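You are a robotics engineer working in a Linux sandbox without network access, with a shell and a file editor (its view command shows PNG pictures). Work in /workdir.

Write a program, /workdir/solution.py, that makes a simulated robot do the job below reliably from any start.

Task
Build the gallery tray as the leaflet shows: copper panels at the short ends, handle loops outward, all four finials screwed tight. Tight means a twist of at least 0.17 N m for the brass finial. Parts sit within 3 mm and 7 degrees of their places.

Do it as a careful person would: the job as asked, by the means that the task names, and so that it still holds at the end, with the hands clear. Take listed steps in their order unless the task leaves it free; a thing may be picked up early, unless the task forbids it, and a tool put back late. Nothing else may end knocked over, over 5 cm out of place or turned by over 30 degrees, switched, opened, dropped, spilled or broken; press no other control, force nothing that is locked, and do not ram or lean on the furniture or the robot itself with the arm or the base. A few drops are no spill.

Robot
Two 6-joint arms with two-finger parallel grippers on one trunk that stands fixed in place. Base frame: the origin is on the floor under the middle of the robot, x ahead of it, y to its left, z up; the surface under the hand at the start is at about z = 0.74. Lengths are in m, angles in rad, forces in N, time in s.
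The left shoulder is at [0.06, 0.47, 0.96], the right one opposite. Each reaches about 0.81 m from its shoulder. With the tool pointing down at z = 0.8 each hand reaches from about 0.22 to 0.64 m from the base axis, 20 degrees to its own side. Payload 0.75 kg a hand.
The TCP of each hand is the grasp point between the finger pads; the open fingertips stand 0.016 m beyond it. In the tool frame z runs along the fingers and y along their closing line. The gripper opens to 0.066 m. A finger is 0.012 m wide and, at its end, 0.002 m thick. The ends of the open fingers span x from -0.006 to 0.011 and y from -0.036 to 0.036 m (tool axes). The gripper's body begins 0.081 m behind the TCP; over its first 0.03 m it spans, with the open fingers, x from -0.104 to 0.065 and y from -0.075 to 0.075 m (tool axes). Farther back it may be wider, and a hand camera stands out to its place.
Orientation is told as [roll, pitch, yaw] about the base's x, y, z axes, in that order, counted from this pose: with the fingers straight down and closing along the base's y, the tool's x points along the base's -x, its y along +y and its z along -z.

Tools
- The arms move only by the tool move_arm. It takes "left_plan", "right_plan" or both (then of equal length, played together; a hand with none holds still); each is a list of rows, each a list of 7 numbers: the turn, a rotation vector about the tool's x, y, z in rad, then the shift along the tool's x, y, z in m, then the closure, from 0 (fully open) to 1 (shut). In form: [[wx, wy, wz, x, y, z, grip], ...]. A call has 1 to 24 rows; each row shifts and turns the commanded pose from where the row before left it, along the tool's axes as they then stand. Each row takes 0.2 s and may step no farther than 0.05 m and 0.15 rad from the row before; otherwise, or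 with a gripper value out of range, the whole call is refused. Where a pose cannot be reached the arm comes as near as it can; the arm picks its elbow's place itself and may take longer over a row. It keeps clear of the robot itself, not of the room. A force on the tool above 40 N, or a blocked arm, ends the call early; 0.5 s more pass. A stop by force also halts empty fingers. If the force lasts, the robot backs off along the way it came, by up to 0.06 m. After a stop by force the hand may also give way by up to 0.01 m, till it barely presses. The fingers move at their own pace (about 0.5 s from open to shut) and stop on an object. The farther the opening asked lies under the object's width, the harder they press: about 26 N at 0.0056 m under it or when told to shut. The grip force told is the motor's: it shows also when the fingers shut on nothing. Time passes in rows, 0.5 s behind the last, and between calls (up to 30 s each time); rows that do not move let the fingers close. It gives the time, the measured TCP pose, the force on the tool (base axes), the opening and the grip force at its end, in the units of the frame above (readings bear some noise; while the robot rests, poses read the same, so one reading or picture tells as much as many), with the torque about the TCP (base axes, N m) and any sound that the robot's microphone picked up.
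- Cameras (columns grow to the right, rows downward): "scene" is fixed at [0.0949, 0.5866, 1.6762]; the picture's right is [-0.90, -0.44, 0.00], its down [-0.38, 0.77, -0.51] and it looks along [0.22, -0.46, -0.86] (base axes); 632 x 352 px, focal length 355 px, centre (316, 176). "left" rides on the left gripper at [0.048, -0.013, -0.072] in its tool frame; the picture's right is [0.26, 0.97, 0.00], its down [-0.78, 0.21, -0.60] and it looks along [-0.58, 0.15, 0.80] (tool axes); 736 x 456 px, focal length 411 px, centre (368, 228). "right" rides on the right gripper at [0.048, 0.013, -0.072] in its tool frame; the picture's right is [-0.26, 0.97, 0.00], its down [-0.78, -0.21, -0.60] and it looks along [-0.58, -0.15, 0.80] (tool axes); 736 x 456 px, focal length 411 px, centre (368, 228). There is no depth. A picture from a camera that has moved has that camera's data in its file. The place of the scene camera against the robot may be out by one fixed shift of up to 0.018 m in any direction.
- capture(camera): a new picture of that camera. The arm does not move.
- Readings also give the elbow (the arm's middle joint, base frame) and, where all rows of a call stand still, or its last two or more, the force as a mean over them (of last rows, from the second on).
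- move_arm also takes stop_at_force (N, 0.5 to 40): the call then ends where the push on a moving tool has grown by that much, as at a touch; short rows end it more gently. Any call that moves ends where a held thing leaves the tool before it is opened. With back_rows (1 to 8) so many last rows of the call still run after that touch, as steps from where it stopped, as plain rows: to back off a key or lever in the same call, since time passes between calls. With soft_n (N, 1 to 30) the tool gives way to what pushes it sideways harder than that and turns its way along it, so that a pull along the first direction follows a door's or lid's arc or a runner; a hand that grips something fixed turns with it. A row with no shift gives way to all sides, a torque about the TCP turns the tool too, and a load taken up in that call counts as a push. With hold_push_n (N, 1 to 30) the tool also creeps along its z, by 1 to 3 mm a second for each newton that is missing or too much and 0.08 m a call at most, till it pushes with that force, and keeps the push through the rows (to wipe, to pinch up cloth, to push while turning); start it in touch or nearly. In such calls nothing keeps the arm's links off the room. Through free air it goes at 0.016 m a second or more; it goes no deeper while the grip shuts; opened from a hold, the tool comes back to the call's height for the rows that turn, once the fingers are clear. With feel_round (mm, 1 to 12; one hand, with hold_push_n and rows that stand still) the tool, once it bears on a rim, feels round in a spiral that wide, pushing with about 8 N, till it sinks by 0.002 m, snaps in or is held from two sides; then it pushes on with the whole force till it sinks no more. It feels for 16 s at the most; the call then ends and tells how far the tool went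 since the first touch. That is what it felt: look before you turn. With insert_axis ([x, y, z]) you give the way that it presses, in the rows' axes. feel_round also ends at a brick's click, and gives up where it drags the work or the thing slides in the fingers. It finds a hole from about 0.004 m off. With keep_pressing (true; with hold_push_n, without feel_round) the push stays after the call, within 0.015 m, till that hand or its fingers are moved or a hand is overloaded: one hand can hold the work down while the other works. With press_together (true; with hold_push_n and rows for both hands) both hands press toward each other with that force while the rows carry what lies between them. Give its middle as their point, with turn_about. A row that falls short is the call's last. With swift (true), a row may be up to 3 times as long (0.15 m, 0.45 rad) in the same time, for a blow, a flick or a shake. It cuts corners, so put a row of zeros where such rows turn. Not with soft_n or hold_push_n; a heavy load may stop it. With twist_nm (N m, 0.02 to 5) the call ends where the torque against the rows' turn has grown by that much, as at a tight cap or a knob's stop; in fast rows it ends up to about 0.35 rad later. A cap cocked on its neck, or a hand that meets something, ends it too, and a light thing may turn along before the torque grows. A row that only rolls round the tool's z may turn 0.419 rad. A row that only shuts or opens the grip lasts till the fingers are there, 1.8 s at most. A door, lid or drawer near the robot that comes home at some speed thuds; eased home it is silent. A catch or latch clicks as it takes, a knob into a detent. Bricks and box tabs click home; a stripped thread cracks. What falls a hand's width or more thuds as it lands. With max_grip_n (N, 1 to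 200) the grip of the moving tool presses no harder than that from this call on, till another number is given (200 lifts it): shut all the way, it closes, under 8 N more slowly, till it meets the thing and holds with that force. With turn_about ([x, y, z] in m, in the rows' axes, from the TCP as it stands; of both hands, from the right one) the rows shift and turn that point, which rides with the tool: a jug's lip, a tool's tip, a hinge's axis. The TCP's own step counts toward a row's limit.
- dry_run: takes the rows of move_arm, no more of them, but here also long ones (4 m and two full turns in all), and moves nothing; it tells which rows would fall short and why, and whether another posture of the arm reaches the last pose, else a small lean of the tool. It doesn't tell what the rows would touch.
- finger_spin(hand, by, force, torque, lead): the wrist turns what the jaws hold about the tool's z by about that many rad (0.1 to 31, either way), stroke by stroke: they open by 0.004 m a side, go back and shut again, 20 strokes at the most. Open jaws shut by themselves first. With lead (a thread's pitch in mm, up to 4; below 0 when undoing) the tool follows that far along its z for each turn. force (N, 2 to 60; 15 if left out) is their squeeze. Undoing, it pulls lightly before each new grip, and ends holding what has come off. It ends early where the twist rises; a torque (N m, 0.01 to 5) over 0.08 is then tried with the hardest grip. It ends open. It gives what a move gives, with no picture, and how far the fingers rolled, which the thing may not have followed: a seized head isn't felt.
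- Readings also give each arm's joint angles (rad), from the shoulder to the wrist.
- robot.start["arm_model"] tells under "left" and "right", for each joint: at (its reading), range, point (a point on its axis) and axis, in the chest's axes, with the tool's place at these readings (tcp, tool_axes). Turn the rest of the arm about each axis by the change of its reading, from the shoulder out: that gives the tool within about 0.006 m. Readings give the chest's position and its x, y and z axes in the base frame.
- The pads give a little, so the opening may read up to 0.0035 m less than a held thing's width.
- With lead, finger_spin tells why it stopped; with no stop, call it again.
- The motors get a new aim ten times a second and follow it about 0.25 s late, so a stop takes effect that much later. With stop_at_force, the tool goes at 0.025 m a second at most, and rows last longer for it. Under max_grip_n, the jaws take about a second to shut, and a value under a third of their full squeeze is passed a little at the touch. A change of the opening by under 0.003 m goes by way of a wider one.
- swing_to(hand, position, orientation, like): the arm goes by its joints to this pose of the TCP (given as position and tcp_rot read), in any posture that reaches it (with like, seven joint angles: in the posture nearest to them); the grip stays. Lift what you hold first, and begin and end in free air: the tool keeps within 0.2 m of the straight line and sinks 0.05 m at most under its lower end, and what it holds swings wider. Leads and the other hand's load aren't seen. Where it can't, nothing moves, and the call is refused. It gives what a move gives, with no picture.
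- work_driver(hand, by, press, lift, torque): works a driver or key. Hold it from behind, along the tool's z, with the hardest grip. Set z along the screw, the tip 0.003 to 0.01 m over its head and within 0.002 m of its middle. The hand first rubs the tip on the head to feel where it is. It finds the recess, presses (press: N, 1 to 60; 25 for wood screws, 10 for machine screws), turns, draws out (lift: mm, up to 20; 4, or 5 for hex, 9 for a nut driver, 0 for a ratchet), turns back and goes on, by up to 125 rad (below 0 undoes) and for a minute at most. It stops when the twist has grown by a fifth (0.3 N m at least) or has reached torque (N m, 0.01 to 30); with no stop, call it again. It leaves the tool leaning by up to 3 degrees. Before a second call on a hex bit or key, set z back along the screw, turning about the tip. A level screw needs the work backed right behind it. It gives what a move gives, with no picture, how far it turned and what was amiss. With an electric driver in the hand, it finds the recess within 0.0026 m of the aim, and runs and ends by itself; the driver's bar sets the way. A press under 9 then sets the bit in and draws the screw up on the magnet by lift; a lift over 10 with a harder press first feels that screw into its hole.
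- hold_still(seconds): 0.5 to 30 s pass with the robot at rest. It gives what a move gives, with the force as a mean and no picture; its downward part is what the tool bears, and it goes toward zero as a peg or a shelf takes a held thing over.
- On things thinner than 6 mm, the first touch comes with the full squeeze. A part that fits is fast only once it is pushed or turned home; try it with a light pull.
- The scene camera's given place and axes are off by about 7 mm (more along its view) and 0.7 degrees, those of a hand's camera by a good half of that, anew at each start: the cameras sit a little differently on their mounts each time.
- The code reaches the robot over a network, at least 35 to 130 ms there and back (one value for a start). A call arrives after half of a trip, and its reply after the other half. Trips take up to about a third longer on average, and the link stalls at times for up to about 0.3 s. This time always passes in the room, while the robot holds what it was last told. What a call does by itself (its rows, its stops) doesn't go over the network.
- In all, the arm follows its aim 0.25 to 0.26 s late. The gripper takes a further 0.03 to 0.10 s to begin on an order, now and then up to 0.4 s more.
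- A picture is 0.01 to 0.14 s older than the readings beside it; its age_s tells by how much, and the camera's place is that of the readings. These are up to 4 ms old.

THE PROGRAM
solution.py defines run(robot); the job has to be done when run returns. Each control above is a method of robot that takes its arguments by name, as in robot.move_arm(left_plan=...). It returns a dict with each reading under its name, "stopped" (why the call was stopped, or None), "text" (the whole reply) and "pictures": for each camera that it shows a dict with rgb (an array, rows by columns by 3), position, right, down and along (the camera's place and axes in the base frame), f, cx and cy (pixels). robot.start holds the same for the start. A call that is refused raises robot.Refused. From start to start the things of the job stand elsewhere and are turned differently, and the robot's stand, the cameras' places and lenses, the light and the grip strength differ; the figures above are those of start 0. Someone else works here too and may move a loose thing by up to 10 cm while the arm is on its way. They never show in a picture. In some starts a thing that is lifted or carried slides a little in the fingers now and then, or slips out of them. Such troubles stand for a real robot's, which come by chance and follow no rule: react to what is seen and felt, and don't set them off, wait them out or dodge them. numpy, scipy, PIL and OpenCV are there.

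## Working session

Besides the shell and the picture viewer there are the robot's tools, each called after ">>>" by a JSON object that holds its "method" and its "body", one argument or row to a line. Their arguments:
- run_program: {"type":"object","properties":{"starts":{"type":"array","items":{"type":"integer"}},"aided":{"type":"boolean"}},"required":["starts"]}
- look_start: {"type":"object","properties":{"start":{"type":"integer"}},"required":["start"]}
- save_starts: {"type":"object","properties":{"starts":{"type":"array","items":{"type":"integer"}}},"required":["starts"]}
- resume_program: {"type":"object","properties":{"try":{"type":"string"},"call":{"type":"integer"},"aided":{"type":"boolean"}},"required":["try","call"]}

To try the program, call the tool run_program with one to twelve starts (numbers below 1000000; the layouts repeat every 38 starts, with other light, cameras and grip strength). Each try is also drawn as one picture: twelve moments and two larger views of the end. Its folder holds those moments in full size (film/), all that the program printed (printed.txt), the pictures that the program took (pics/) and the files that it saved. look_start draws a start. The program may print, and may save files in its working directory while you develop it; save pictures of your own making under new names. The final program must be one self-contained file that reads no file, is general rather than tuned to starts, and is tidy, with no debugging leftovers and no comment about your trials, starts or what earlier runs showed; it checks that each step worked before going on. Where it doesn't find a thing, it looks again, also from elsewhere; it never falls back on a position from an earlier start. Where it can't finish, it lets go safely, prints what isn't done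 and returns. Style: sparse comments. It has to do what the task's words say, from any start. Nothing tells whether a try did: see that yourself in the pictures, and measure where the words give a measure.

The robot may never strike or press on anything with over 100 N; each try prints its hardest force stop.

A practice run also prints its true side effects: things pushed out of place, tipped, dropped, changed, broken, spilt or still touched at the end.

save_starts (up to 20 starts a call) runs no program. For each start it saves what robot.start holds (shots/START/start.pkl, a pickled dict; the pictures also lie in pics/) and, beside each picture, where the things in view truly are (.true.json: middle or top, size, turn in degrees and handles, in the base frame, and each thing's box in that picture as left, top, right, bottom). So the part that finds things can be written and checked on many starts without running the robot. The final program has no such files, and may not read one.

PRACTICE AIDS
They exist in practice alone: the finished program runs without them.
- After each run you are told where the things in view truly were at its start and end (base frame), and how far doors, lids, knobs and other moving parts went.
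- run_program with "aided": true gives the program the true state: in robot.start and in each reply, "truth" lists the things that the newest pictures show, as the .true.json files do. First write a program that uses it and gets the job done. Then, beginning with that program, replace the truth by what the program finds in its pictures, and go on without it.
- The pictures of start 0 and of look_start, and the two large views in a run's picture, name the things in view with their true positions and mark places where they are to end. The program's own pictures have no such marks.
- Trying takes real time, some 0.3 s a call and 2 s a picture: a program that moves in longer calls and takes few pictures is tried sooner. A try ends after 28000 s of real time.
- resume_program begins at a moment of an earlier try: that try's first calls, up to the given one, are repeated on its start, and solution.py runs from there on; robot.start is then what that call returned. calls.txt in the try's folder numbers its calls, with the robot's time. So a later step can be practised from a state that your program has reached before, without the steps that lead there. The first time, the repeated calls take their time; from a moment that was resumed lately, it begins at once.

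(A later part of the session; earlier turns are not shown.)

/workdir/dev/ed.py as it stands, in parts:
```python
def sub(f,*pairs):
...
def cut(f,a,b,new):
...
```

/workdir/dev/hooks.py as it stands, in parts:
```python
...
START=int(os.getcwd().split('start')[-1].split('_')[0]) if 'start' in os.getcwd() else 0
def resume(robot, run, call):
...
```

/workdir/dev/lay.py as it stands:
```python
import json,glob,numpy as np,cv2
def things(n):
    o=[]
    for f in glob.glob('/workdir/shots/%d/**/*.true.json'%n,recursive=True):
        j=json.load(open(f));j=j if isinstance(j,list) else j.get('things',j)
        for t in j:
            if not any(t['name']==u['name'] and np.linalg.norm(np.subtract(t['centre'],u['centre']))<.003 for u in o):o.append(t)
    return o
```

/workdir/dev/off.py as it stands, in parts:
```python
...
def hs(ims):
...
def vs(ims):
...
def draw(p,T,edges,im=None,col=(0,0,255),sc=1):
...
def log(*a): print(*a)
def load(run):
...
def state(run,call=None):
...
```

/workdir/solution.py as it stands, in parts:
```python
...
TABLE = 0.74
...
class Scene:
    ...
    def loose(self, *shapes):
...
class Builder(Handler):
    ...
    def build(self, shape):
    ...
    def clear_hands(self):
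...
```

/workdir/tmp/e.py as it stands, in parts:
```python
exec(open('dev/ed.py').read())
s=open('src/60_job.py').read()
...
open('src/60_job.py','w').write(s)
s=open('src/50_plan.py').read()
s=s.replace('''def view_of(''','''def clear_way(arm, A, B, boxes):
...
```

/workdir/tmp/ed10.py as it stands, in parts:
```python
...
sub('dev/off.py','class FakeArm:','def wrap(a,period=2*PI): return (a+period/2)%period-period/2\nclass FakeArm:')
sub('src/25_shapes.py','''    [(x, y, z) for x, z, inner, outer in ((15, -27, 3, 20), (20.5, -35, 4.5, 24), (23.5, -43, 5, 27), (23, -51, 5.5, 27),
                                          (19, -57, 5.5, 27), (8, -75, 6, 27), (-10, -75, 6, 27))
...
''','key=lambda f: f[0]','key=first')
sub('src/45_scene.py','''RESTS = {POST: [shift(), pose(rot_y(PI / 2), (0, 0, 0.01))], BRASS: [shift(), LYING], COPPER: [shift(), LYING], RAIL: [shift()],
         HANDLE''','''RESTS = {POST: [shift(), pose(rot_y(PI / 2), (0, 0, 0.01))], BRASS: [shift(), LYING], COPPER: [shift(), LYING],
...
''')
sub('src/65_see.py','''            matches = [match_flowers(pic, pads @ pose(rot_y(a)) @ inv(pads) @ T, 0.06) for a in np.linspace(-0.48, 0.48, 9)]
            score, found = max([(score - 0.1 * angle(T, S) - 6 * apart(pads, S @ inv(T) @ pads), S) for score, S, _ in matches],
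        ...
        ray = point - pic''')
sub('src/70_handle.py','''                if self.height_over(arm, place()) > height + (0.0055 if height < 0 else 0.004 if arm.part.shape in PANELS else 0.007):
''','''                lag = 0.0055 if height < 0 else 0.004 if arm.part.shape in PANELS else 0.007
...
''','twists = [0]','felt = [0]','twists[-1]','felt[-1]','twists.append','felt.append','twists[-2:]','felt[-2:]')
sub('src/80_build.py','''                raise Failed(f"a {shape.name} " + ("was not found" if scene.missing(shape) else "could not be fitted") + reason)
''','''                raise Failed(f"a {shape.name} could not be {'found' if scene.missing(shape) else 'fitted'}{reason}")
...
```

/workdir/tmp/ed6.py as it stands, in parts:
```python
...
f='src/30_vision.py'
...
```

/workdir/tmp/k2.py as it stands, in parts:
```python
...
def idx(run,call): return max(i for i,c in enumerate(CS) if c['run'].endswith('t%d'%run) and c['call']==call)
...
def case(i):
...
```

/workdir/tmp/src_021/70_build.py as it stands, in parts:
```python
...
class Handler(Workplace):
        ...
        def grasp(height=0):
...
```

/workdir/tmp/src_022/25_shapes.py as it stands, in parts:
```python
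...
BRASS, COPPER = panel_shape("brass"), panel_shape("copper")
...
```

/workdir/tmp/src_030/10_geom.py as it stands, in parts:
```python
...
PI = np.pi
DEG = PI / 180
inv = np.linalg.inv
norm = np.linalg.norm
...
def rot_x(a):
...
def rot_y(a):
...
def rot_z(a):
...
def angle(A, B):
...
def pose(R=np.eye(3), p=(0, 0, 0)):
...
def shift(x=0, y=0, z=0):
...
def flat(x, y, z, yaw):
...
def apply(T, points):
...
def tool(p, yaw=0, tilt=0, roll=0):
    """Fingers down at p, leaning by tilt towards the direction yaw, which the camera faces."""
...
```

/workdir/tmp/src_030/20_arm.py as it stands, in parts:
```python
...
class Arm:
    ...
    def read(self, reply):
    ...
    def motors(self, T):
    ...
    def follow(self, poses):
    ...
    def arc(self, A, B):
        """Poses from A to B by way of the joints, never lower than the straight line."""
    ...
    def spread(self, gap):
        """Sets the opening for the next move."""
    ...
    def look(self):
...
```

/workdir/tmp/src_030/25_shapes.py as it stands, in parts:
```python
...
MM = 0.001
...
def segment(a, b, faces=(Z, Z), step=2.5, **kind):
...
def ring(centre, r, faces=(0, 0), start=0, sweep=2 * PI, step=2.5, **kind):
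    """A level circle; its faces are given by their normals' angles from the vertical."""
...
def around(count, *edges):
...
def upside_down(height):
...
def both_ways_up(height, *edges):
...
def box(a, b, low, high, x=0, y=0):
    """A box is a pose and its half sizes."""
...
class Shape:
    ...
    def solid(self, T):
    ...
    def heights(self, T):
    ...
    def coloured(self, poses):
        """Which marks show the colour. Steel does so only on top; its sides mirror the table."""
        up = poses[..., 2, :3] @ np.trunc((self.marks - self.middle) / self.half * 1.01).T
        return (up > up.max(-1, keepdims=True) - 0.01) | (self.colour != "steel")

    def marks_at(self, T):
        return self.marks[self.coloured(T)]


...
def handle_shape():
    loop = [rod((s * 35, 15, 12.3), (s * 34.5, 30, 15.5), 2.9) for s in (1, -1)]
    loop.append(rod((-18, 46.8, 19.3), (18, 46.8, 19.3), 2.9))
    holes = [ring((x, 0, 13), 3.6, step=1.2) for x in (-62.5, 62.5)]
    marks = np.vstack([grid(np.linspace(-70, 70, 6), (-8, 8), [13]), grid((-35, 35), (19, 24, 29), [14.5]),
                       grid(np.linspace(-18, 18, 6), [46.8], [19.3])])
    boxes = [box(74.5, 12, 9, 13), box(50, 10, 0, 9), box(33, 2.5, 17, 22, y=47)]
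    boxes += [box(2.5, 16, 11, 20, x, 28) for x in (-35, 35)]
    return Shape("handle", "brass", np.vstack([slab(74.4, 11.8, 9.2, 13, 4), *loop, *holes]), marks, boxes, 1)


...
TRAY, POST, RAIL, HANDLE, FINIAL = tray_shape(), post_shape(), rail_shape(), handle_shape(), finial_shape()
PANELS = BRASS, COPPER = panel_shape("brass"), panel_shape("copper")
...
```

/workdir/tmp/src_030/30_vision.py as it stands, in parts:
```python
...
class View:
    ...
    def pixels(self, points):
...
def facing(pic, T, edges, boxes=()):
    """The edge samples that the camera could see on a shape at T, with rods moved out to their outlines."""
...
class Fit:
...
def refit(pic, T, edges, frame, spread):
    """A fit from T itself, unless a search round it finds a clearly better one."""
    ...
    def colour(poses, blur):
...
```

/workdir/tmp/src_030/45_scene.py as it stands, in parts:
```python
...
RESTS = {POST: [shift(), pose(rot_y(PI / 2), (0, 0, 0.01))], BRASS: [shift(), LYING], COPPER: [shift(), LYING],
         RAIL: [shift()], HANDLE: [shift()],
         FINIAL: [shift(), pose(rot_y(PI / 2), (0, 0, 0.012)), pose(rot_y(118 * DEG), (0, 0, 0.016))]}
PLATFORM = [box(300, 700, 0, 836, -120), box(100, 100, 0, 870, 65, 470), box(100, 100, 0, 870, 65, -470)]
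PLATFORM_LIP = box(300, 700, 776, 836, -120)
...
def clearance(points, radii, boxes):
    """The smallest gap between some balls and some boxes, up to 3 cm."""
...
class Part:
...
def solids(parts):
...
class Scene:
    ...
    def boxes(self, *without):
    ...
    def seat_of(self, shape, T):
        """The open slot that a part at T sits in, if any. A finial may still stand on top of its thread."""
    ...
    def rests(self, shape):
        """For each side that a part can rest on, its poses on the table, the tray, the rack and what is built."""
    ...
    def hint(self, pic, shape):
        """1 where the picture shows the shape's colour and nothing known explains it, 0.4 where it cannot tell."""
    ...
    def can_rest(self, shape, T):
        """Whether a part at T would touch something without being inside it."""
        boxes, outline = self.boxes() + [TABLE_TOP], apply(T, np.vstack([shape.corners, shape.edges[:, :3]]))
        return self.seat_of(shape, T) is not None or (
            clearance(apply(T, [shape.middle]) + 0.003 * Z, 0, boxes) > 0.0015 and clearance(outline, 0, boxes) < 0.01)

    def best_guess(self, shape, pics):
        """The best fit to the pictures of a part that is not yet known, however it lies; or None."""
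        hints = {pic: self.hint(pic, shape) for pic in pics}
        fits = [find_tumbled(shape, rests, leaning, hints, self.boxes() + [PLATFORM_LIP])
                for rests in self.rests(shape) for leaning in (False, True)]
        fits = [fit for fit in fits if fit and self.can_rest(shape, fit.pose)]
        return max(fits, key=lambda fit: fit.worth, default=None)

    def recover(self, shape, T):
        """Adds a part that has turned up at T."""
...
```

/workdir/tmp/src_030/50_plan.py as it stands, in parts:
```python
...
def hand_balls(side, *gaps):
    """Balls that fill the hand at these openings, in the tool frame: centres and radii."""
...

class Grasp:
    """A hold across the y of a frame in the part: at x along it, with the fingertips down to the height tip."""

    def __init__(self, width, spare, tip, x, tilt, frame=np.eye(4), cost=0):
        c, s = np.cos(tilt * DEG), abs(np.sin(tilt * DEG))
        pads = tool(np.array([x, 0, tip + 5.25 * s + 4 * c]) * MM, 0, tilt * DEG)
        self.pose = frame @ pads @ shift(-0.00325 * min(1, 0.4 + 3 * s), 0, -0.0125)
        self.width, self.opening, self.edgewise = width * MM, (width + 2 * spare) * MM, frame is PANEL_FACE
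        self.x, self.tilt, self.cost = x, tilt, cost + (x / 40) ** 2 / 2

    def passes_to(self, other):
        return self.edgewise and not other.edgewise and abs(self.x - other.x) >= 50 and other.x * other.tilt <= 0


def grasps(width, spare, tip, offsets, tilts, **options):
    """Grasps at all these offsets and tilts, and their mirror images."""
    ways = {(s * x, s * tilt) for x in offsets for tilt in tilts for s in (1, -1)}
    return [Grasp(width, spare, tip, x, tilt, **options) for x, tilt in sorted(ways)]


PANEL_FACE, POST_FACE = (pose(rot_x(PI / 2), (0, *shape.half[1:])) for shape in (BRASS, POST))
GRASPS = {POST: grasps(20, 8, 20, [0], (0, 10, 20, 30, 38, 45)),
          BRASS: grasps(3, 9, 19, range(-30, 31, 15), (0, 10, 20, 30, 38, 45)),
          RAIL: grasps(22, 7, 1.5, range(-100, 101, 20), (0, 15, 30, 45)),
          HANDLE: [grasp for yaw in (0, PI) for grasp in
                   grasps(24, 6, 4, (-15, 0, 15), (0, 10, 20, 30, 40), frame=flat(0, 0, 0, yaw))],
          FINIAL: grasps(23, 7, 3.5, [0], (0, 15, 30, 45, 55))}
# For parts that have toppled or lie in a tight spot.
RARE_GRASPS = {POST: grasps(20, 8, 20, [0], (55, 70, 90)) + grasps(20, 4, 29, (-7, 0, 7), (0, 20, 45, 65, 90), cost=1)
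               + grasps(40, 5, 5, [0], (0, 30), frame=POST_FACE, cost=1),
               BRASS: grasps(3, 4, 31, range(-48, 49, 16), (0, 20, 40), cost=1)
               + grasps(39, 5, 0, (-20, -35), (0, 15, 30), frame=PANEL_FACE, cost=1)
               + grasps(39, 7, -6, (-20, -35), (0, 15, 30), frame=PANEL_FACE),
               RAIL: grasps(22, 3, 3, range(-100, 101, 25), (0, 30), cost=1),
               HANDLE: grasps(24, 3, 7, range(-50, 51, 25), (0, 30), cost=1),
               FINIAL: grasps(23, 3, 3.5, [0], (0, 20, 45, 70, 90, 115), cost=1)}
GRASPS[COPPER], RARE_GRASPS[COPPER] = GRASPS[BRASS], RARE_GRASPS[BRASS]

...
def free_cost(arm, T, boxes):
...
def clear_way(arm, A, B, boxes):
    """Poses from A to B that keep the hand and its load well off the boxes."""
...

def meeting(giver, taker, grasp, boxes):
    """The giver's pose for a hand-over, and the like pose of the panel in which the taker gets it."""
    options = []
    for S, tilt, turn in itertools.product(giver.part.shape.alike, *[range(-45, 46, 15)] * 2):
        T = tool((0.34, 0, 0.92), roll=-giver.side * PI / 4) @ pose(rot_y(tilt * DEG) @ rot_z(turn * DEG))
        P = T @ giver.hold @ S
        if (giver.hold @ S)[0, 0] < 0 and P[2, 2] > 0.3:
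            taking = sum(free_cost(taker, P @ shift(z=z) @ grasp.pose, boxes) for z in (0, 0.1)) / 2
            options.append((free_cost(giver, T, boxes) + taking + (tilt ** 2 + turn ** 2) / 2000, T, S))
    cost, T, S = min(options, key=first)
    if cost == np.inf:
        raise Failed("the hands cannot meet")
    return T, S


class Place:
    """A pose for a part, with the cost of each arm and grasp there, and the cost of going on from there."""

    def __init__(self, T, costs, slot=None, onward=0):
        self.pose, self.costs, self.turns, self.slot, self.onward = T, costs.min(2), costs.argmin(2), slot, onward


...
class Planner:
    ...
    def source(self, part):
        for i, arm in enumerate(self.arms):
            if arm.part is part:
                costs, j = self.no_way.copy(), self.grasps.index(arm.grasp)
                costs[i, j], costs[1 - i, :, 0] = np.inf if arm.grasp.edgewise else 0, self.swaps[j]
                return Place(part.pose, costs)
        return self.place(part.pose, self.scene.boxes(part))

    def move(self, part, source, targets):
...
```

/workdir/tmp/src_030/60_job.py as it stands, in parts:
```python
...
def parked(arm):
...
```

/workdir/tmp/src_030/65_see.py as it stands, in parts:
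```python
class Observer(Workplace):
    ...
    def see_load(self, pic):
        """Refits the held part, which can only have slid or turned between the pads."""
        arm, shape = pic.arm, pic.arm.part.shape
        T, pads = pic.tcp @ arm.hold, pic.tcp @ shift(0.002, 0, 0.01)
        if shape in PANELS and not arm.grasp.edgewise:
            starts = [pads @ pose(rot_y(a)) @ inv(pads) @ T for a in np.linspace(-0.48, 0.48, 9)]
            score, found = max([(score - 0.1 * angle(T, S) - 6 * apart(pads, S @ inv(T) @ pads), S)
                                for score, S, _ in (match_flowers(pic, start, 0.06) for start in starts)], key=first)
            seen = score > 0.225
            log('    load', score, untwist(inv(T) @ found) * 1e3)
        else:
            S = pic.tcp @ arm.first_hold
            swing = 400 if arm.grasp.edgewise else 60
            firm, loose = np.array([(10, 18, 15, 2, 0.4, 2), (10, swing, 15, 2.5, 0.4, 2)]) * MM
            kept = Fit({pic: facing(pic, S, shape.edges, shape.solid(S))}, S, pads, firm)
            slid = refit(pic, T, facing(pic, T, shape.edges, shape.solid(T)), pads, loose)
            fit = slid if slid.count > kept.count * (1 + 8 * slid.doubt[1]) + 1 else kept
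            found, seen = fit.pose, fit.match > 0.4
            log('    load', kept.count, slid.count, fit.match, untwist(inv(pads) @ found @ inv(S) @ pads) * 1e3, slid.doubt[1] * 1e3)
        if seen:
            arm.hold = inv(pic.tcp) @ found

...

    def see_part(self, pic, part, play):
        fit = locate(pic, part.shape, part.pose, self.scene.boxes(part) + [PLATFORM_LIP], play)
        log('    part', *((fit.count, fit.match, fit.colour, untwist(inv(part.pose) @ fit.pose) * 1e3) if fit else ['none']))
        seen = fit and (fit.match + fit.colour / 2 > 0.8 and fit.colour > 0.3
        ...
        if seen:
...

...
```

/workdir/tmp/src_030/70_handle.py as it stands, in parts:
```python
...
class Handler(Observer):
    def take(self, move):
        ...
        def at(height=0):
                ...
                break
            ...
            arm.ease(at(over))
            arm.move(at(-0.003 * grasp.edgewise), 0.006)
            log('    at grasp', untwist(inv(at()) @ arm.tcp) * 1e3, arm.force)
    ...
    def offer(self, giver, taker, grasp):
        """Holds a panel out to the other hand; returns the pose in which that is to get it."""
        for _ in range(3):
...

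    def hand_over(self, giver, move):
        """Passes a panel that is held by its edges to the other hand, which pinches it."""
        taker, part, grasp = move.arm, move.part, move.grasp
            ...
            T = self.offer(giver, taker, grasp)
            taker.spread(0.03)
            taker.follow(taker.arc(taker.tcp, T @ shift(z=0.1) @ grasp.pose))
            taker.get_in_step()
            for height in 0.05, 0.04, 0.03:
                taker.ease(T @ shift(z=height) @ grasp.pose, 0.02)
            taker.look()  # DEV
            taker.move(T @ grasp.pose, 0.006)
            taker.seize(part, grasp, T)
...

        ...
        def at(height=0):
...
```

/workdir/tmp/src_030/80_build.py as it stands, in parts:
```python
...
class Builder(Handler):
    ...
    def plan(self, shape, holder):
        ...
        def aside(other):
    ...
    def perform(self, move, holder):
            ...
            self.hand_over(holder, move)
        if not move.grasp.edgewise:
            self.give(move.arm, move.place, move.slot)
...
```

View /workdir/tmp/a.png

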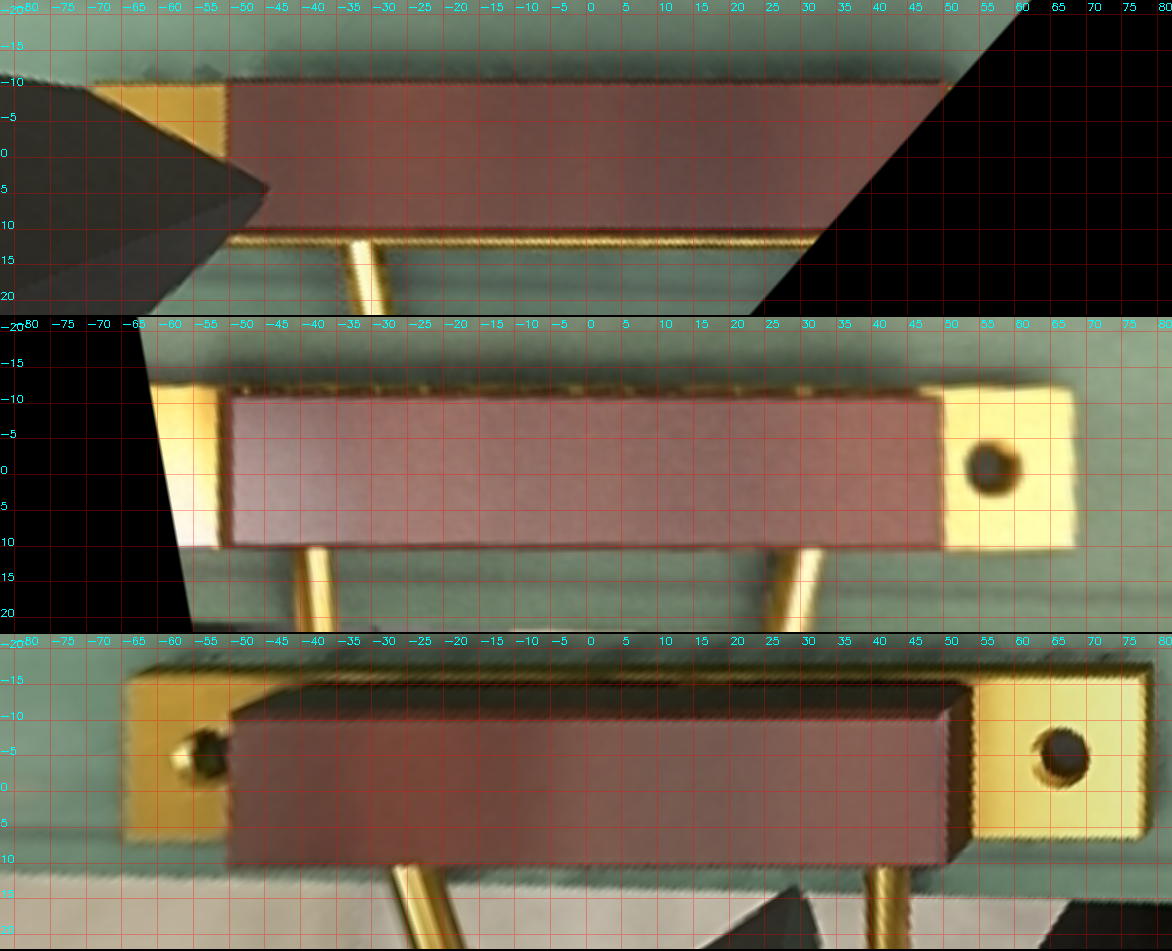

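```bash
cd /workdir && export OMP_NUM_THREADS=1; cat > tmp/ed1.py <<'E'
exec(open('dev/ed.py').read())
sub('src/25_shapes.py',
'''        """Which marks show the colour. Steel does so only on top; its sides mirror the table."""
''','''        """Which marks show the colour from above: a handle is backed with wood, and steel sides mirror the table."""
        if self is HANDLE:
            return (poses[..., 2, 2:3] > 0) | (np.abs(self.marks[:, :2]) > (0.051, 0.011)).any(1)
''',
'''    holes = [ring((x, 0, 13), 3.6, step=1.2) for x in (-62.5, 62.5)]
''','''    holes = both_ways_up(22, around(2, ring((62.5, 0, 13), 3.6, step=1.2)))
    backing = around(2, segment((-49, 10.3, 0), (49, 10.3, 0), (-Z, -Z), 4),
                     segment((50.3, -9, 0), (50.3, 9, 0), (-Z, -Z), 2))
''',
'box(50, 10, 0, 9)','box(51, 11, 0, 9)',
'*loop, *holes]','*loop, holes, backing]')
sub('src/45_scene.py',
'''         RAIL: [shift()], HANDLE: [shift()],
''','''         RAIL: [shift()],
         HANDLE: [shift(), pose(rot_x(171 * DEG), (0, 0, 0.0147)), pose(rot_x(PI / 2), (0, 0, 0.012))],
''',
'''        return self.seat_of(shape, T) is not None or (
            clearance(apply(T, [shape.middle]) + 0.003 * Z, 0, boxes) > 0.0015 and clearance(outline, 0, boxes) < 0.01)
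''','''        core, twins = apply(T, [shape.middle * Z]), solids(part for part in self.parts if part.shape is shape)
        free = clearance(core + 0.003 * Z, 0, boxes) > 0.0015 and clearance(core, 0, twins) > 0
        return self.seat_of(shape, T) is not None or free and clearance(outline, 0, boxes) < 0.01
''',
'''for rests in self.rests(shape) for leaning in (False, True)]''','''for rests in self.rests(shape) for leaning in (False, True) if pics]''')
E
python3 tmp/ed1.py; cat > tmp/k4.py <<'E'
exec(open('tmp/k2.py').read())
rows=[]
for a in eval(sys.argv[1]):
    i=idx(*a[:2]);sc,pics=case(i);sh=HANDLE;t=time.time();f=sc.best_guess(sh,pics);ims=[]
    P=apply(f.pose,sh.middle)
    print(a,'worth %d count %d match %.2f surplus %d seen %.2f'%(f.worth,f.count,f.match,f.surplus,f.seen),P*1e3,f.pose[2,:3],'%.1fs'%(time.time()-t))
    pickle.dump(f.pose,open('tmp/h_%d.pkl'%a[0],'wb'))
    r=300
    for p in pics:
        h=np.dstack([sc.hint(p,sh)*255]*3).astype(np.uint8);im=np.ascontiguousarray(p.rgb[:,:,::-1])
        if f: h=draw(p,f.pose,facing(p,f.pose,sh.edges,sc.boxes()+sh.solid(f.pose)),h)
        ims+=[cv2.resize(cv2.getRectSubPix(x,(r,r),tuple(np.clip(p.pixels(P),0,455+np.array([280,0])).tolist())),(200,200),interpolation=cv2.INTER_AREA) for x in (im,h)]
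    rows.append(hs(ims))
cv2.imwrite('tmp/a.png',vs(rows))
E
python3 tmp/k4.py "[(1199,791),(1160,801),(1160,810),(1207,930),(1207,888)]"
```

```text
(1199, 791) worth 67 count 271 match 0.49 surplus 88 seen 0.72 [219.67  26.6  746.1 ] [ 0.01  0.16 -0.99] 8.1s
(1160, 801) worth 90 count 380 match 0.60 surplus 169 seen 0.85 [ 434.02 -279.51  758.81] [-0.01  0.56 -0.83] 6.9s
(1160, 810) worth 161 count 448 match 0.59 surplus 195 seen 0.97 [ 433.05 -280.62  760.15] [-0.    0.64 -0.77] 6.5s
(1207, 930) worth 33 count 140 match 0.50 surplus 47 seen 0.96 [380.53 136.11 770.36] [0.01 0.84 0.55] 6.4s
(1207, 888) worth 23 count 123 match 0.61 surplus 57 seen 0.61 [390.63 128.16 796.88] [ 0.02  0.86 -0.52] 6.8s
```

View /workdir/tmp/a.png

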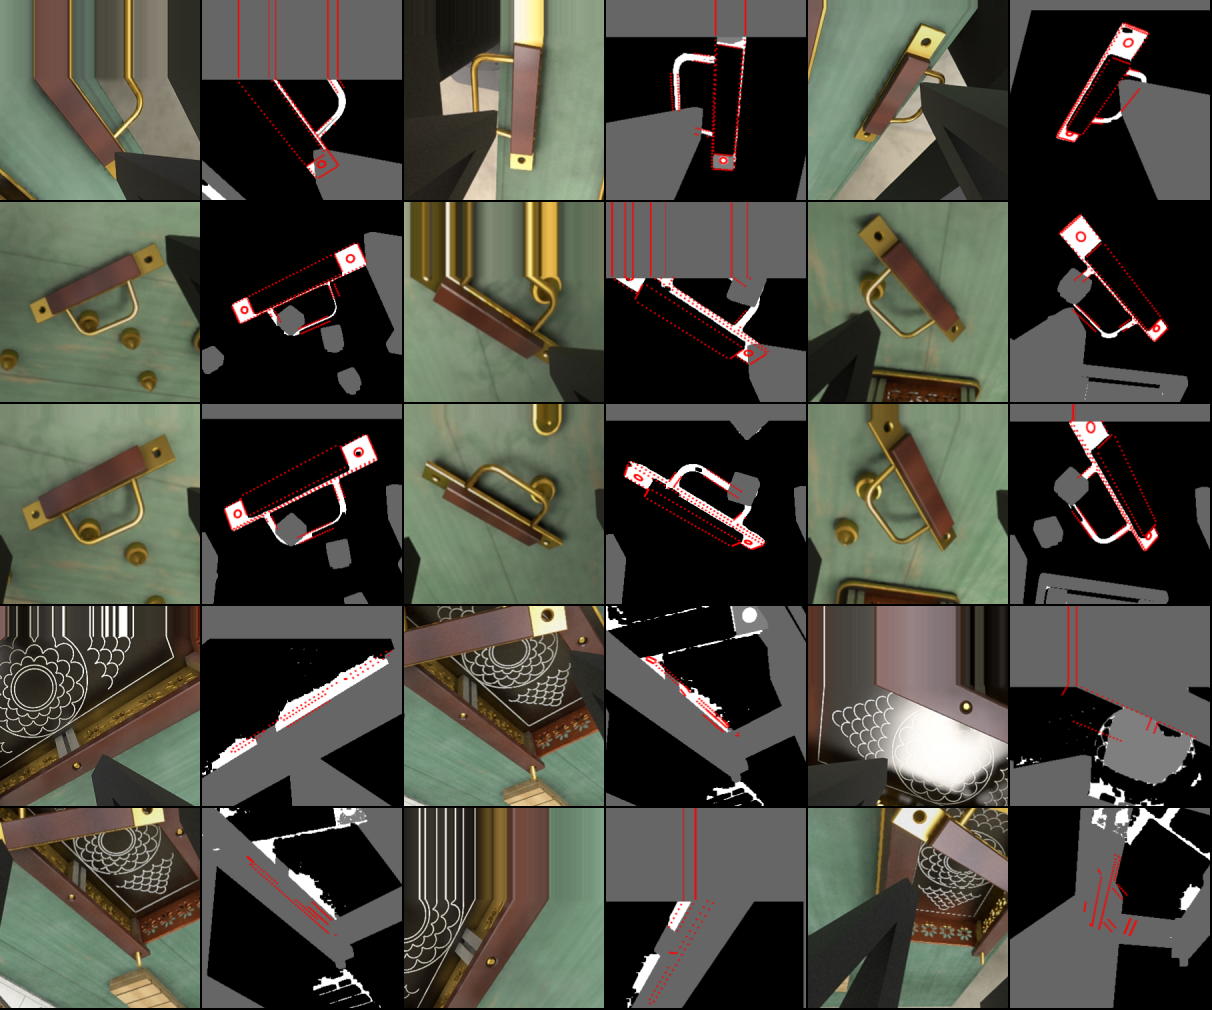

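```bash
cd /workdir && export OMP_NUM_THREADS=1; cat > tmp/ed1.py <<'E'
exec(open('dev/ed.py').read())
sub('src/25_shapes.py',
'''        """Which marks show the colour from above: a handle is backed with wood, and steel sides mirror the table."""
        if self is HANDLE:
            return (poses[..., 2, 2:3] > 0) | (np.abs(self.marks[:, :2]) > (0.051, 0.011)).any(1)
''','''        """Which marks show the colour. Steel does so only on top; its sides mirror the table."""
''',
'''        return self.marks[self.coloured(T)]
''','''        under_wood = (self is HANDLE and T[2, 2] < 0) & (np.abs(self.marks[:, :2]) < (0.051, 0.011)).all(1)
        return self.marks[self.coloured(T) & ~under_wood]
''')
sub('src/45_scene.py',
'''        hints = {pic: self.hint(pic, shape) for pic in pics}
''','''        hints = {pic: self.hint(pic, shape) for pic in pics}
        if shape is HANDLE:  # its underside is wooden
            hints = {pic: np.maximum(hints[pic], self.hint(pic, RAIL)) for pic in pics}
''')
E
python3 tmp/ed1.py; sed -i 's/sc.hint(p,sh)\*255/np.maximum(sc.hint(p,sh),sc.hint(p,RAIL))*255/' tmp/k4.py; python3 tmp/k4.py "[(1199,791),(1160,801),(1207,990),(1207,930),(1207,888)]"
```

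```text
(1199, 791) worth 72 count 274 match 0.49 surplus 90 seen 0.72 [219.79  26.64 747.  ] [-0.03  0.15 -0.99] 7.4s
(1160, 801) worth 104 count 370 match 0.58 surplus 159 seen 0.85 [ 434.11 -279.51  758.99] [-0.01  0.56 -0.83] 6.9s
(1207, 990) worth 98 count 343 match 0.54 surplus 133 seen 0.91 [329.34  13.97 800.92] [ 0.03 -0.47 -0.88] 6.6s
(1207, 930) worth 134 count 373 match 0.57 surplus 157 seen 0.98 [330.55  15.37 799.27] [ 0.03 -0.56 -0.83] 6.8s
(1207, 888) worth 43 count 269 match 0.41 surplus 53 seen 0.95 [329.11  14.55 800.03] [ 0.05 -0.5  -0.87] 7.4s
```

View /workdir/tmp/a.png

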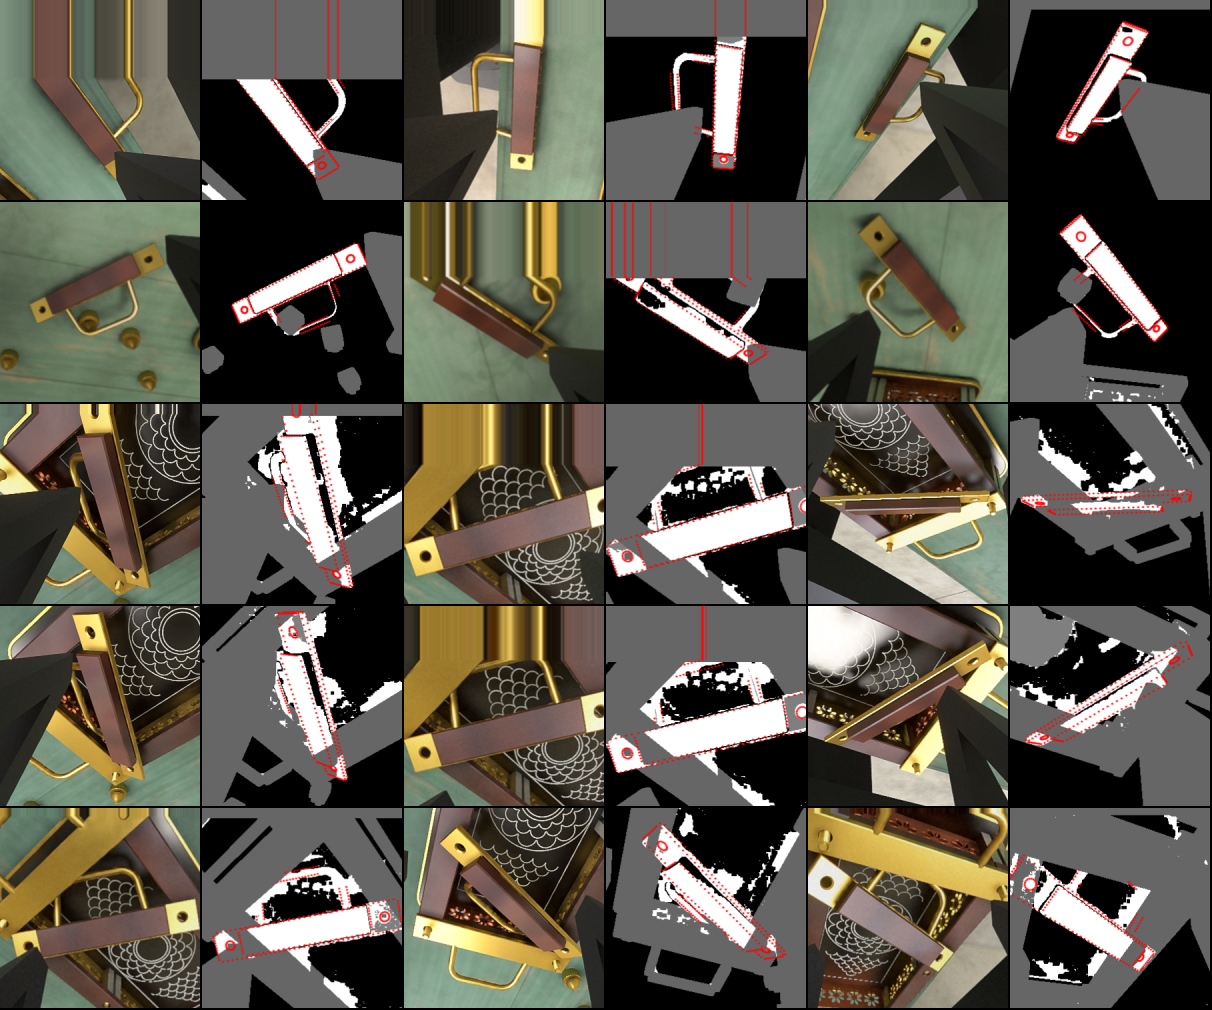

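```bash
cd /workdir && export OMP_NUM_THREADS=1; cat > tmp/ed1.py <<'E'
exec(open('dev/ed.py').read())
cut('src/50_plan.py','class Grasp:','def grasps(','''class Grasp:
    """A hold across the y of a frame in the part: at x along it, with the fingertips down to the height tip.

    A hold with a leeway only serves to pass the part to the other hand, which takes it that far aside.
    """

    def __init__(self, width, spare, tip, x, tilt, frame=np.eye(4), cost=0, leeway=0):
        c, s = np.cos(tilt * DEG), abs(np.sin(tilt * DEG))
        pads = tool(np.array([x, 0, tip + 5.25 * s + 4 * c]) * MM, 0, tilt * DEG)
        self.pose = frame @ pads @ shift(-0.00325 * min(1, 0.4 + 3 * s), 0, -0.0125)
        self.width, self.opening, self.leeway = width * MM, (width + 2 * spare) * MM, leeway
        self.x, self.tilt, self.cost = round(x * frame[0, 0]), tilt * frame[0, 0], cost + (x / 40) ** 2 / 2

    def passes_to(self, other):
        return abs(self.x - other.x) >= self.leeway > other.leeway and other.x * other.tilt <= 0


''')
sub('src/50_plan.py',
'frame=PANEL_FACE, cost=1)','frame=PANEL_FACE, leeway=50, cost=1)',
'frame=PANEL_FACE),','frame=PANEL_FACE, leeway=50),',
'''               HANDLE: grasps(24, 3, 7, range(-50, 51, 25), (0, 30), cost=1),
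''','''               HANDLE: grasps(24, 3, 7, range(-50, 51, 25), (0, 30), cost=1)
               + grasps(22.4, 6, 1, (15, 35), range(-30, 31, 15), [S @ upside_down(9) for S in EITHER_WAY], leeway=30),
''',
'''          HANDLE: [grasp for yaw in (0, PI) for grasp in
                   grasps(24, 6, 4, (-15, 0, 15), (0, 10, 20, 30, 40), frame=flat(0, 0, 0, yaw))],
''','''          HANDLE: grasps(24, 6, 4, (-15, 0, 15), (0, 10, 20, 30, 40), EITHER_WAY),
''',
'''def grasps(width, spare, tip, offsets, tilts, **options):''','''def grasps(width, spare, tip, offsets, tilts, frames=(np.eye(4),), **options):''',
'''    return [Grasp(width, spare, tip, x, tilt, **options) for x, tilt in sorted(ways)]''',
'''    return [Grasp(width, spare, tip, x, tilt, frame, **options) for frame in frames for x, tilt in sorted(ways)]''',
'''GRASPS = {POST: grasps(20, 8, 20, [0], (0, 10,''','''EITHER_WAY = flat(0, 0, 0, 0), flat(0, 0, 0, PI)
GRASPS = {POST: grasps(20, 8, 20, [0], (0, 10,''',
'frame=np.eye(4), cost=0, leeway=0','frame, cost=0, leeway=0',
'np.inf if arm.grasp.edgewise else 0','np.inf if arm.grasp.leeway else 0')
s=open('src/50_plan.py').read().replace('frame=PANEL_FACE','[PANEL_FACE]').replace('frame=POST_FACE','[POST_FACE]');open('src/50_plan.py','w').write(s)
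cut('src/50_plan.py','def meeting(','    cost, T, S = min(options','''def meeting(giver, taker, grasp, boxes):
    """The giver's pose for a hand-over, and the like pose of the part in which the taker gets it."""
    shape, options = giver.part.shape, []
    point, rolls, span = ((0.34, 0, 0.92), [45], 45) if shape in PANELS else (MEET, (50, 65, 80), 180)
    for S, roll, tilt, turn in itertools.product(shape.alike, rolls, range(-45, 46, 15), range(-span, span + 1, 15)):
        T = tool(point, roll=-giver.side * roll * DEG) @ pose(rot_y(tilt * DEG) @ rot_z(turn * DEG))
        P = T @ giver.hold @ S
        if S[0, 0] > 0 and (P @ grasp.pose)[2, 2] < 0.2:
            taking = sum(free_cost(taker, P @ shift(z=z) @ grasp.pose, boxes) for z in (0, 0.1)) / 2
            options.append((free_cost(giver, T, boxes) + taking + (tilt ** 2 + min(abs(turn), 45) ** 2) / 2000, T, S))
''')
sub('src/65_see.py','and not arm.grasp.edgewise','and not arm.grasp.leeway','400 if arm.grasp.edgewise','400 if arm.grasp.leeway')
sub('src/70_handle.py','arm.move(at(-0.003 * grasp.edgewise), 0.006)','arm.move(at(-0.003 if grasp.leeway and part.shape in PANELS else 0), 0.006)')
sub('src/80_build.py','move.grasp.edgewise','move.grasp.leeway')
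E
python3 tmp/ed1.py; sed -i 's/edgewise/leeway/' dev/hooks.py dev/e17.py dev/sim.py; grep -n edgewise src/*.py
cat > tmp/m1.py <<'E'
exec(open('dev/off.py').read())
b=state('030_start1199');G=GRASPS[HANDLE]+RARE_GRASPS[HANDLE]
pairs=[(a,c) for a in G for c in G if a.passes_to(c)];print(len(pairs))
rng=np.random.default_rng(1);sel=rng.permutation(len(pairs))[:24]
for MEET in eval(sys.argv[1]):
    out=[];t=time.time()
    for n,k in enumerate(sel):
        a,c=pairs[k];g,tk=b.arms[::1-2*(n%2)];g.part=Part(HANDLE,np.eye(4));g.hold=inv(a.pose)
        try: T,S=meeting(g,tk,c,b.scene.boxes())
        except Failed: out.append([np.nan]*8);continue
        H=T@g.hold@c.pose;H2=T@g.hold@shift(z=.1)@c.pose
        (p,r),(p2,r2)=hand_balls(g.side,.022),hand_balls(tk.side,.024,.04)
        cl=(norm(apply(T,p)[:,None]-apply(H,p2),axis=2)-r[:,None]-r2).min()
        out.append([free_cost(g,T,b.scene.boxes()),free_cost(tk,H,b.scene.boxes()),abs(g.motors(T)[3]),max(abs(tk.motors(H)[3]),abs(tk.motors(H2)[3])),min(g.motors(T)[4],tk.motors(H)[4]),T[2,2],H[2,2],cl*1e3])
        g.part=None
    out=np.array(out);print(MEET,np.isnan(out[:,0]).sum(),np.nanmean(out,0),np.nanmax(out,0),np.nanmin(out[:,7]),'%.1fs'%((time.time()-t)/24))
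E
python3 tmp/m1.py "[(.34,0,.92),(.34,0,1.0),(.40,0,1.0),(.34,0,1.08),(.42,0,1.08)]"
```

```text
1020
(0.34, 0, 0.92) 14 [ 0.85  1.01  1.59  1.67  1.03 -0.28  0.   20.03] [ 1.07  1.28  1.77  1.91  1.27 -0.17  0.15 49.29] 8.787994420540636 0.1s
(0.34, 0, 1.0) 7 [ 0.81  1.09  1.43  1.77  0.81 -0.38  0.1  22.65] [ 1.35  1.37  1.97  2.    1.39 -0.17  0.19 50.29] 8.78799442054065 0.1s
(0.4, 0, 1.0) 5 [ 0.79  1.09  1.49  1.77  0.95 -0.33  0.08 26.  ] [ 1.15  1.43  1.83  2.    1.2  -0.17  0.17 72.11] 8.787994420540658 0.1s
(0.34, 0, 1.08) 5 [ 0.75  1.06  1.36  1.75  0.81 -0.35  0.08 22.63] [ 1.67  1.41  1.77  1.97  1.22 -0.17  0.19 50.29] 8.10296954296872 0.2s
(0.42, 0, 1.08) 0 [ 0.75  1.01  1.41  1.71  0.85 -0.3   0.03 24.71] [ 1.21  1.52  1.89  1.99  1.25 -0.17  0.19 72.11] 8.102969542968692 0.1s
```

```bash
cd /workdir && export OMP_NUM_THREADS=1; cat > tmp/ed1.py <<'E'
exec(open('dev/ed.py').read())
cut('src/50_plan.py','def meeting(','    cost, T, S = min(options','''def meeting(giver, taker, grasp, boxes):
    """The giver's pose for a hand-over, and the like pose of the part in which the taker gets it."""
    shape, tilts, options = giver.part.shape, range(-45, 46, 15), [(np.inf, None, None)]
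    ways = ([0], [45], tilts) if shape in PANELS else ((0.05, 0.11, 0.17), range(45, 91, 15), range(-180, 180, 15))
    for S, tilt, up, roll, turn in itertools.product(shape.alike, tilts, *ways):
        T = tool((0.34 + up / 2, 0, 0.92 + up), roll=-giver.side * roll * DEG)
        T = T @ pose(rot_y(tilt * DEG) @ rot_z(turn * DEG))
        P = T @ giver.hold @ S
        if S[0, 0] > 0 and (P[2, 2] > 0.3 or shape not in PANELS):
            taking = sum(free_cost(taker, P @ shift(z=z) @ grasp.pose, boxes) for z in (0, 0.1)) / 2
            effort = (tilt ** 2 + min(abs(turn), 45) ** 2) / 2000 + 15 * up
            options.append((free_cost(giver, T, boxes) + taking + effort, T, S))
''')
sub('src/70_handle.py','"""Holds a panel out to','"""Holds a part out to',
'"""Passes a panel that is held by its edges to the other hand, which pinches it."""','"""Passes a panel that is held by its edges, or a handle that is held from below, to the other hand."""',
'''            taker.look()  # DEV
''','''            if part.shape is HANDLE:
                T = self.see_offered(taker.look(), part.shape, T)
''','taker.spread(0.03)','taker.spread(grasp.width + 0.027)')
sub('src/65_see.py','''    def see_part(self''','''    def see_offered(self, pic, shape, T):
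        """The pose of a part that the other hand holds out near T."""
        fit = refit(pic, T, facing(pic, T, shape.edges, shape.solid(T)), T, np.array([25, 25, 25, 4, 4, 4]) * MM)
        log('    offered', fit.count, fit.match, fit.x * 1e3, fit.doubt * 1e3)
        return fit.pose if fit.surplus > 10 else T

    def see_part(self''')
E
python3 tmp/ed1.py
cat > tmp/m1.py <<'E'
exec(open('dev/off.py').read())
b=state('030_start1199');G=GRASPS[HANDLE]+RARE_GRASPS[HANDLE]
pairs=[(a,c) for a in G for c in G if a.passes_to(c)];print(len(pairs))
rng=np.random.default_rng(1);sel=rng.permutation(len(pairs))[:80]
out=[];t=time.time()
for n,k in enumerate(sel):
    a,c=pairs[k];g,tk=b.arms[::1-2*(n%2)];g.part=Part(HANDLE,np.eye(4));g.hold=inv(a.pose)
    try: T,S=meeting(g,tk,c,b.scene.boxes())
    except Failed: print('no',a.x,a.tilt,c.x,c.tilt);continue
    H=T@g.hold@c.pose;H2=T@g.hold@shift(z=.1)@c.pose
    (p,r),(p2,r2)=hand_balls(g.side,.022),hand_balls(tk.side,.024,.05)
    cl=lambda H:(norm(apply(T,p)[:,None]-apply(H,p2),axis=2)-r[:,None]-r2).min()
    way=tk.arc(parked(tk),H2);B=T@shift(z=-.08)
    out.append([T[2,3],abs(g.motors(T)[3]),abs(g.motors(B)[3]),g.motors(B)[4],max(abs(tk.motors(H)[3]),abs(tk.motors(H2)[3])),min(g.motors(T)[4],tk.motors(H)[4]),cl(H)*1e3,min(map(cl,way))*1e3,min(apply(P,p2)[:,2].min() for P in way),HANDLE.heights(T@g.hold)[0],clearance(apply(B,p),r,PLATFORM+b.scene.boxes())*1e3])
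    g.part=None
out=np.array(out);print(out.min(0),out.mean(0),out.max(0),'%.1fs'%((time.time()-t)/80),sep='\n')
E
python3 tmp/m1.py
cat > tmp/m2.py <<'E'
exec(open('dev/sim.py').read().split("if __name__")[0])
for s in 1199,1160,1207:
    b=state('030_start%d'%s,{1199:789,1160:798,1207:885}[s]);T=pickle.load(open('tmp/h_%d.pkl'%s,'rb'));b.scene.recover(HANDLE,T);b.shift_tray=lambda *a,**k:False
    t=time.time();m=b.plan(HANDLE,None);print(s,m.cost,type(m).__name__,m.arm and m.arm.name,(m.grasp.x,m.grasp.tilt,m.grasp.leeway) if isinstance(m,Move) else m.step,time.time()-t)
E
ls runs/030_start1199/state_7* runs/030_start1160/state_7* runs/030_start1207/state_8*
```

```text
1020
[ 0.97  0.76  0.72  0.38  1.45  0.31  8.1  44.58  0.79  0.87 30.  ]
[  0.98   1.56   1.48   0.98   1.85   0.83  24.36 101.87   0.87   0.93  30.  ]
[  1.03   1.99   1.91   1.82   2.     1.4   72.11 130.46   0.94   1.01  30.  ]
1.0s
runs/030_start1160/state_734.pkl
runs/030_start1160/state_759.pkl
runs/030_start1160/state_772.pkl
runs/030_start1160/state_783.pkl
runs/030_start1160/state_797.pkl
runs/030_start1199/state_718.pkl
runs/030_start1199/state_733.pkl
runs/030_start1199/state_746.pkl
runs/030_start1199/state_759.pkl
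runs/030_start1199/state_775.pkl
runs/030_start1199/state_788.pkl
runs/030_start1207/state_805.pkl
runs/030_start1207/state_815.pkl
runs/030_start1207/state_826.pkl
runs/030_start1207/state_841.pkl
runs/030_start1207/state_855.pkl
runs/030_start1207/state_857.pkl
runs/030_start1207/state_869.pkl
runs/030_start1207/state_884.pkl
```

```bash
cd /workdir && export OMP_NUM_THREADS=1; cat > tmp/ed1.py <<'E'
exec(open('dev/ed.py').read())
sub('src/50_plan.py','(P[2, 2] > 0.3 or shape not in PANELS)','(P @ grasp.pose)[2, 2] < 0.15','15 * up','8 * up')
sub('src/70_handle.py','''            taker.follow(taker.arc(taker.tcp, T @ shift(z=0.1) @ grasp.pose))
''','''            boxes = PLATFORM + self.scene.boxes(part) + part.shape.solid(T)
            taker.follow(clear_way(taker, taker.tcp, T @ shift(z=0.1) @ grasp.pose, boxes))
''')
E
python3 tmp/ed1.py; python3 tmp/m1.py & sed -i 's/{1199:789,1160:798,1207:885}/{1199:788,1160:797,1207:884}/' tmp/m2.py; python3 tmp/m2.py; cat > tmp/m3.py <<'E'
exec(open('dev/off.py').read())
s=open('tmp/src_030/50_plan.py').read();exec(s[s.index('def meeting'):s.index('class Place')].replace('def meeting','def old'))
b=state('030_start1199');G=GRASPS[BRASS]+RARE_GRASPS[BRASS]
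pairs=[(a,c) for a in G for c in G if a.passes_to(c)];print(len(pairs))
rng=np.random.default_rng(1);sel=rng.permutation(len(pairs))[:60];d=0
for n,k in enumerate(sel):
    a,c=pairs[k];g,tk=b.arms[::1-2*(n%2)];g.part=Part(BRASS,np.eye(4));g.hold=inv(a.pose)
    (T,S),(T0,S0)=[f(g,tk,c,b.scene.boxes()) for f in (meeting,old)]
    if angle(T,T0)>.01 or angle(S,S0)>.01: d+=1;print(a.x,a.tilt,c.x,c.tilt,angle(T,T0),(T@g.hold@S)[2,2])
    g.part=None
print('differ',d)
E
python3 tmp/m3.py; wait
```

```text
1199 0.703871924016112 Move left (15, np.float64(-10.0), 0) 0.10208010673522949
1160 4.5292504873428765 Move right (0, np.float64(-0.0), 0) 2.328035831451416
1207 3.938811536162115 Move right (-15, np.float64(-0.0), 30) 2.3400392532348633
396
differ 0
1020
[ 0.97  0.79  0.75  0.78  1.45  0.66  8.1  44.58  0.81  0.87 30.  ]
[  0.99   1.67   1.59   1.18   1.81   0.99  24.36 101.93   0.9    0.94  30.  ]
[  1.09   1.99   1.9    1.82   2.     1.4   72.11 130.46   0.94   1.08  30.  ]
0.5s
```

```bash
cd /workdir && export OMP_NUM_THREADS=1; cat > tmp/m2.py <<'E'
exec(open('dev/sim.py').read().split("if __name__")[0])
for s,c,P in (1199,788,(.298,.028)),(1160,797,(.383,-.317)),(1207,884,(.32,.035)):
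    b=state('030_start%d'%s,c);T=pickle.load(open('tmp/h_%d.pkl'%s,'rb'));print([p.middle for p in b.scene.loose(HANDLE)]);b.scene.parts.remove(b.scene.loose(HANDLE)[0]);b.scene.recover(HANDLE,T);b.shift_tray=lambda *a,**k:False
    t=time.time();m=b.plan(HANDLE,None);print(s,m.cost,m.part.shape.name,type(m).__name__,m.arm and m.arm.name,(m.grasp.x,m.grasp.tilt,m.grasp.leeway) if isinstance(m,Move) else m.step,time.time()-t)
E
python3 tmp/m2.py; for s in 1199:788 1160:797 1207:884; do sed -n "$((${s#*:}-1)),$((${s#*:}+2))p" runs/030_start${s%:*}/calls.txt | cut -c1-150; done
cat > dev/e19.py <<'E'

def run(robot):
    import traceback
    call, lead = {1199: (788, (.298, .028)), 1160: (797, (.383, -.317)), 1207: (884, (.32, .035))}[START]
    b = resume(robot, '030_start%d' % START, call)
    try:
        b.scene.parts.remove(b.scene.loose(HANDLE)[0]); b.scene.leads = [np.r_[lead, TABLE]]
        global PATIENCE
        PATIENCE = 14
        b.build(HANDLE)
    except Exception: log('CRASH', traceback.format_exc())
    b.clear_hands()
E
cat src/*.py dev/hooks.py dev/e19.py > solution.py
```

```text
[array([0.3 , 0.03, 0.75])]
1199 3.274972986772238 handle Move right (-15, np.float64(-0.0), 30) 3.2208774089813232
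[array([ 0.37, -0.35,  0.75])]
1160 4.522613313320384 handle Move right (-15, np.float64(30.0), 30) 8.345344543457031
[array([ 0.33, -0.14,  0.75])]
1207 3.938811536162115 handle Move right (-15, np.float64(-0.0), 30) 2.385175943374634
787 1218.3 s move_arm
788 1220.7 s move_arm
789 1221.7 s move_arm
790 1223.5 s move_arm
796 1241.6 s move_arm
797 1242.6 s move_arm
798 1243.9 s move_arm
799 1244.7 s swing_to
883 1391.7 s move_arm
884 1392.7 s move_arm
885 1393.7 s move_arm
886 1394.5 s swing_to
```

>>> {"method": "resume_program", "body": {
  "try": "030_start1199",
  "call": 788,
  "aided": true
}}

```text
start 1199: the program crashed; ended at 1222 s after 2 calls; force stops 0; side effects: none; picture: runs/031_start1199/film.png
truly, at the start (base frame, m): oblong tray middle [0.444, 0.017, 0.777], turned -87.0 degrees; grooved post middle [0.269, 0.175, 0.76], turned 87.0 degrees; grooved post middle [0.367, 0.528, 0.76], turned -64.0 degrees; grooved post middle [0.343, 0.211, 0.76], turned -164.0 degrees; grooved post middle [0.665, 0.237, 0.76], turned -142.0 degrees; grooved post middle [0.483, 0.464, 0.76], turned -2.0 degrees; grooved post middle [0.614, 0.384, 0.76], turned -178.0 degrees; brass panel middle [0.485, 0.39, 0.772], turned 2.0 degrees; brass panel middle [0.487, 0.318, 0.772], turned 2.0 degrees; brass panel middle [0.488, 0.282, 0.772], turned 2.0 degrees; brass panel middle [0.49, 0.21, 0.772], turned 2.0 degrees; copper panel middle [0.486, 0.354, 0.772], turned 2.0 degrees; copper panel middle [0.489, 0.246, 0.772], turned 2.0 degrees; wooden rail middle [0.3, 0.005, 0.744], turned -84.0 degrees; wooden rail middle [0.599, -0.182, 0.744], turned -92.0 degrees; loop handle middle [0.317, -0.25, 0.752], turned -109.0 degrees
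truly, at the end (base frame, m): oblong tray middle [0.415, 0.019, 0.777], turned -86.0 degrees; grooved post middle [0.485, -0.101, 0.77], turned -86.0 degrees; grooved post middle [0.477, 0.023, 0.77], turned 4.0 degrees; grooved post middle [0.352, 0.015, 0.77], turned -176.0 degrees; grooved post middle [0.36, -0.109, 0.77], turned -176.0 degrees; grooved post middle [0.344, 0.14, 0.77], turned 94.0 degrees; brass panel middle [0.474, 0.085, 0.77], turned -86.0 degrees; brass panel middle [0.357, -0.047, 0.77], turned -86.0 degrees; brass panel middle [0.482, -0.039, 0.77], turned -86.0 degrees; copper panel middle [0.423, -0.105, 0.77], turned 4.0 degrees; copper panel middle [0.406, 0.144, 0.77], turned 4.0 degrees; wooden rail middle [0.477, 0.024, 0.794], turned -86.0 degrees; wooden rail middle [0.352, 0.015, 0.794], turned -86.0 degrees; loop handle middle [0.425, -0.125, 0.802], turned -86.0 degrees; loop handle middle [0.222, 0.026, 0.745], turned -178.0 degrees; brass finial middle [0.484, -0.188, 0.754], turned -67.0 degrees
Traceback (most recent call last):
  File "solution.py", line 2432, in run
    b = resume(robot, '030_start%d' % START, call)
  File "solution.py", line 2412, in resume
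    b = Builder(robot); load_state(b, '/workdir/runs/%s/state_%d.pkl' % (run, call)); return b
                        ~~~~~~~~~~^^^^^^^^^^^^^^^^^^^^^^^^^^^^^^^^^^^^^^^^^^^^^^^^^^
  File "solution.py", line 2402, in load_state
    b.busy=b.arms[d['busy']];sc.leads=d.get('leads',[]) or [d['last']]*(d.get('last') is not None)
                                                            ~^^^^^^^^
KeyError: 'last'
```

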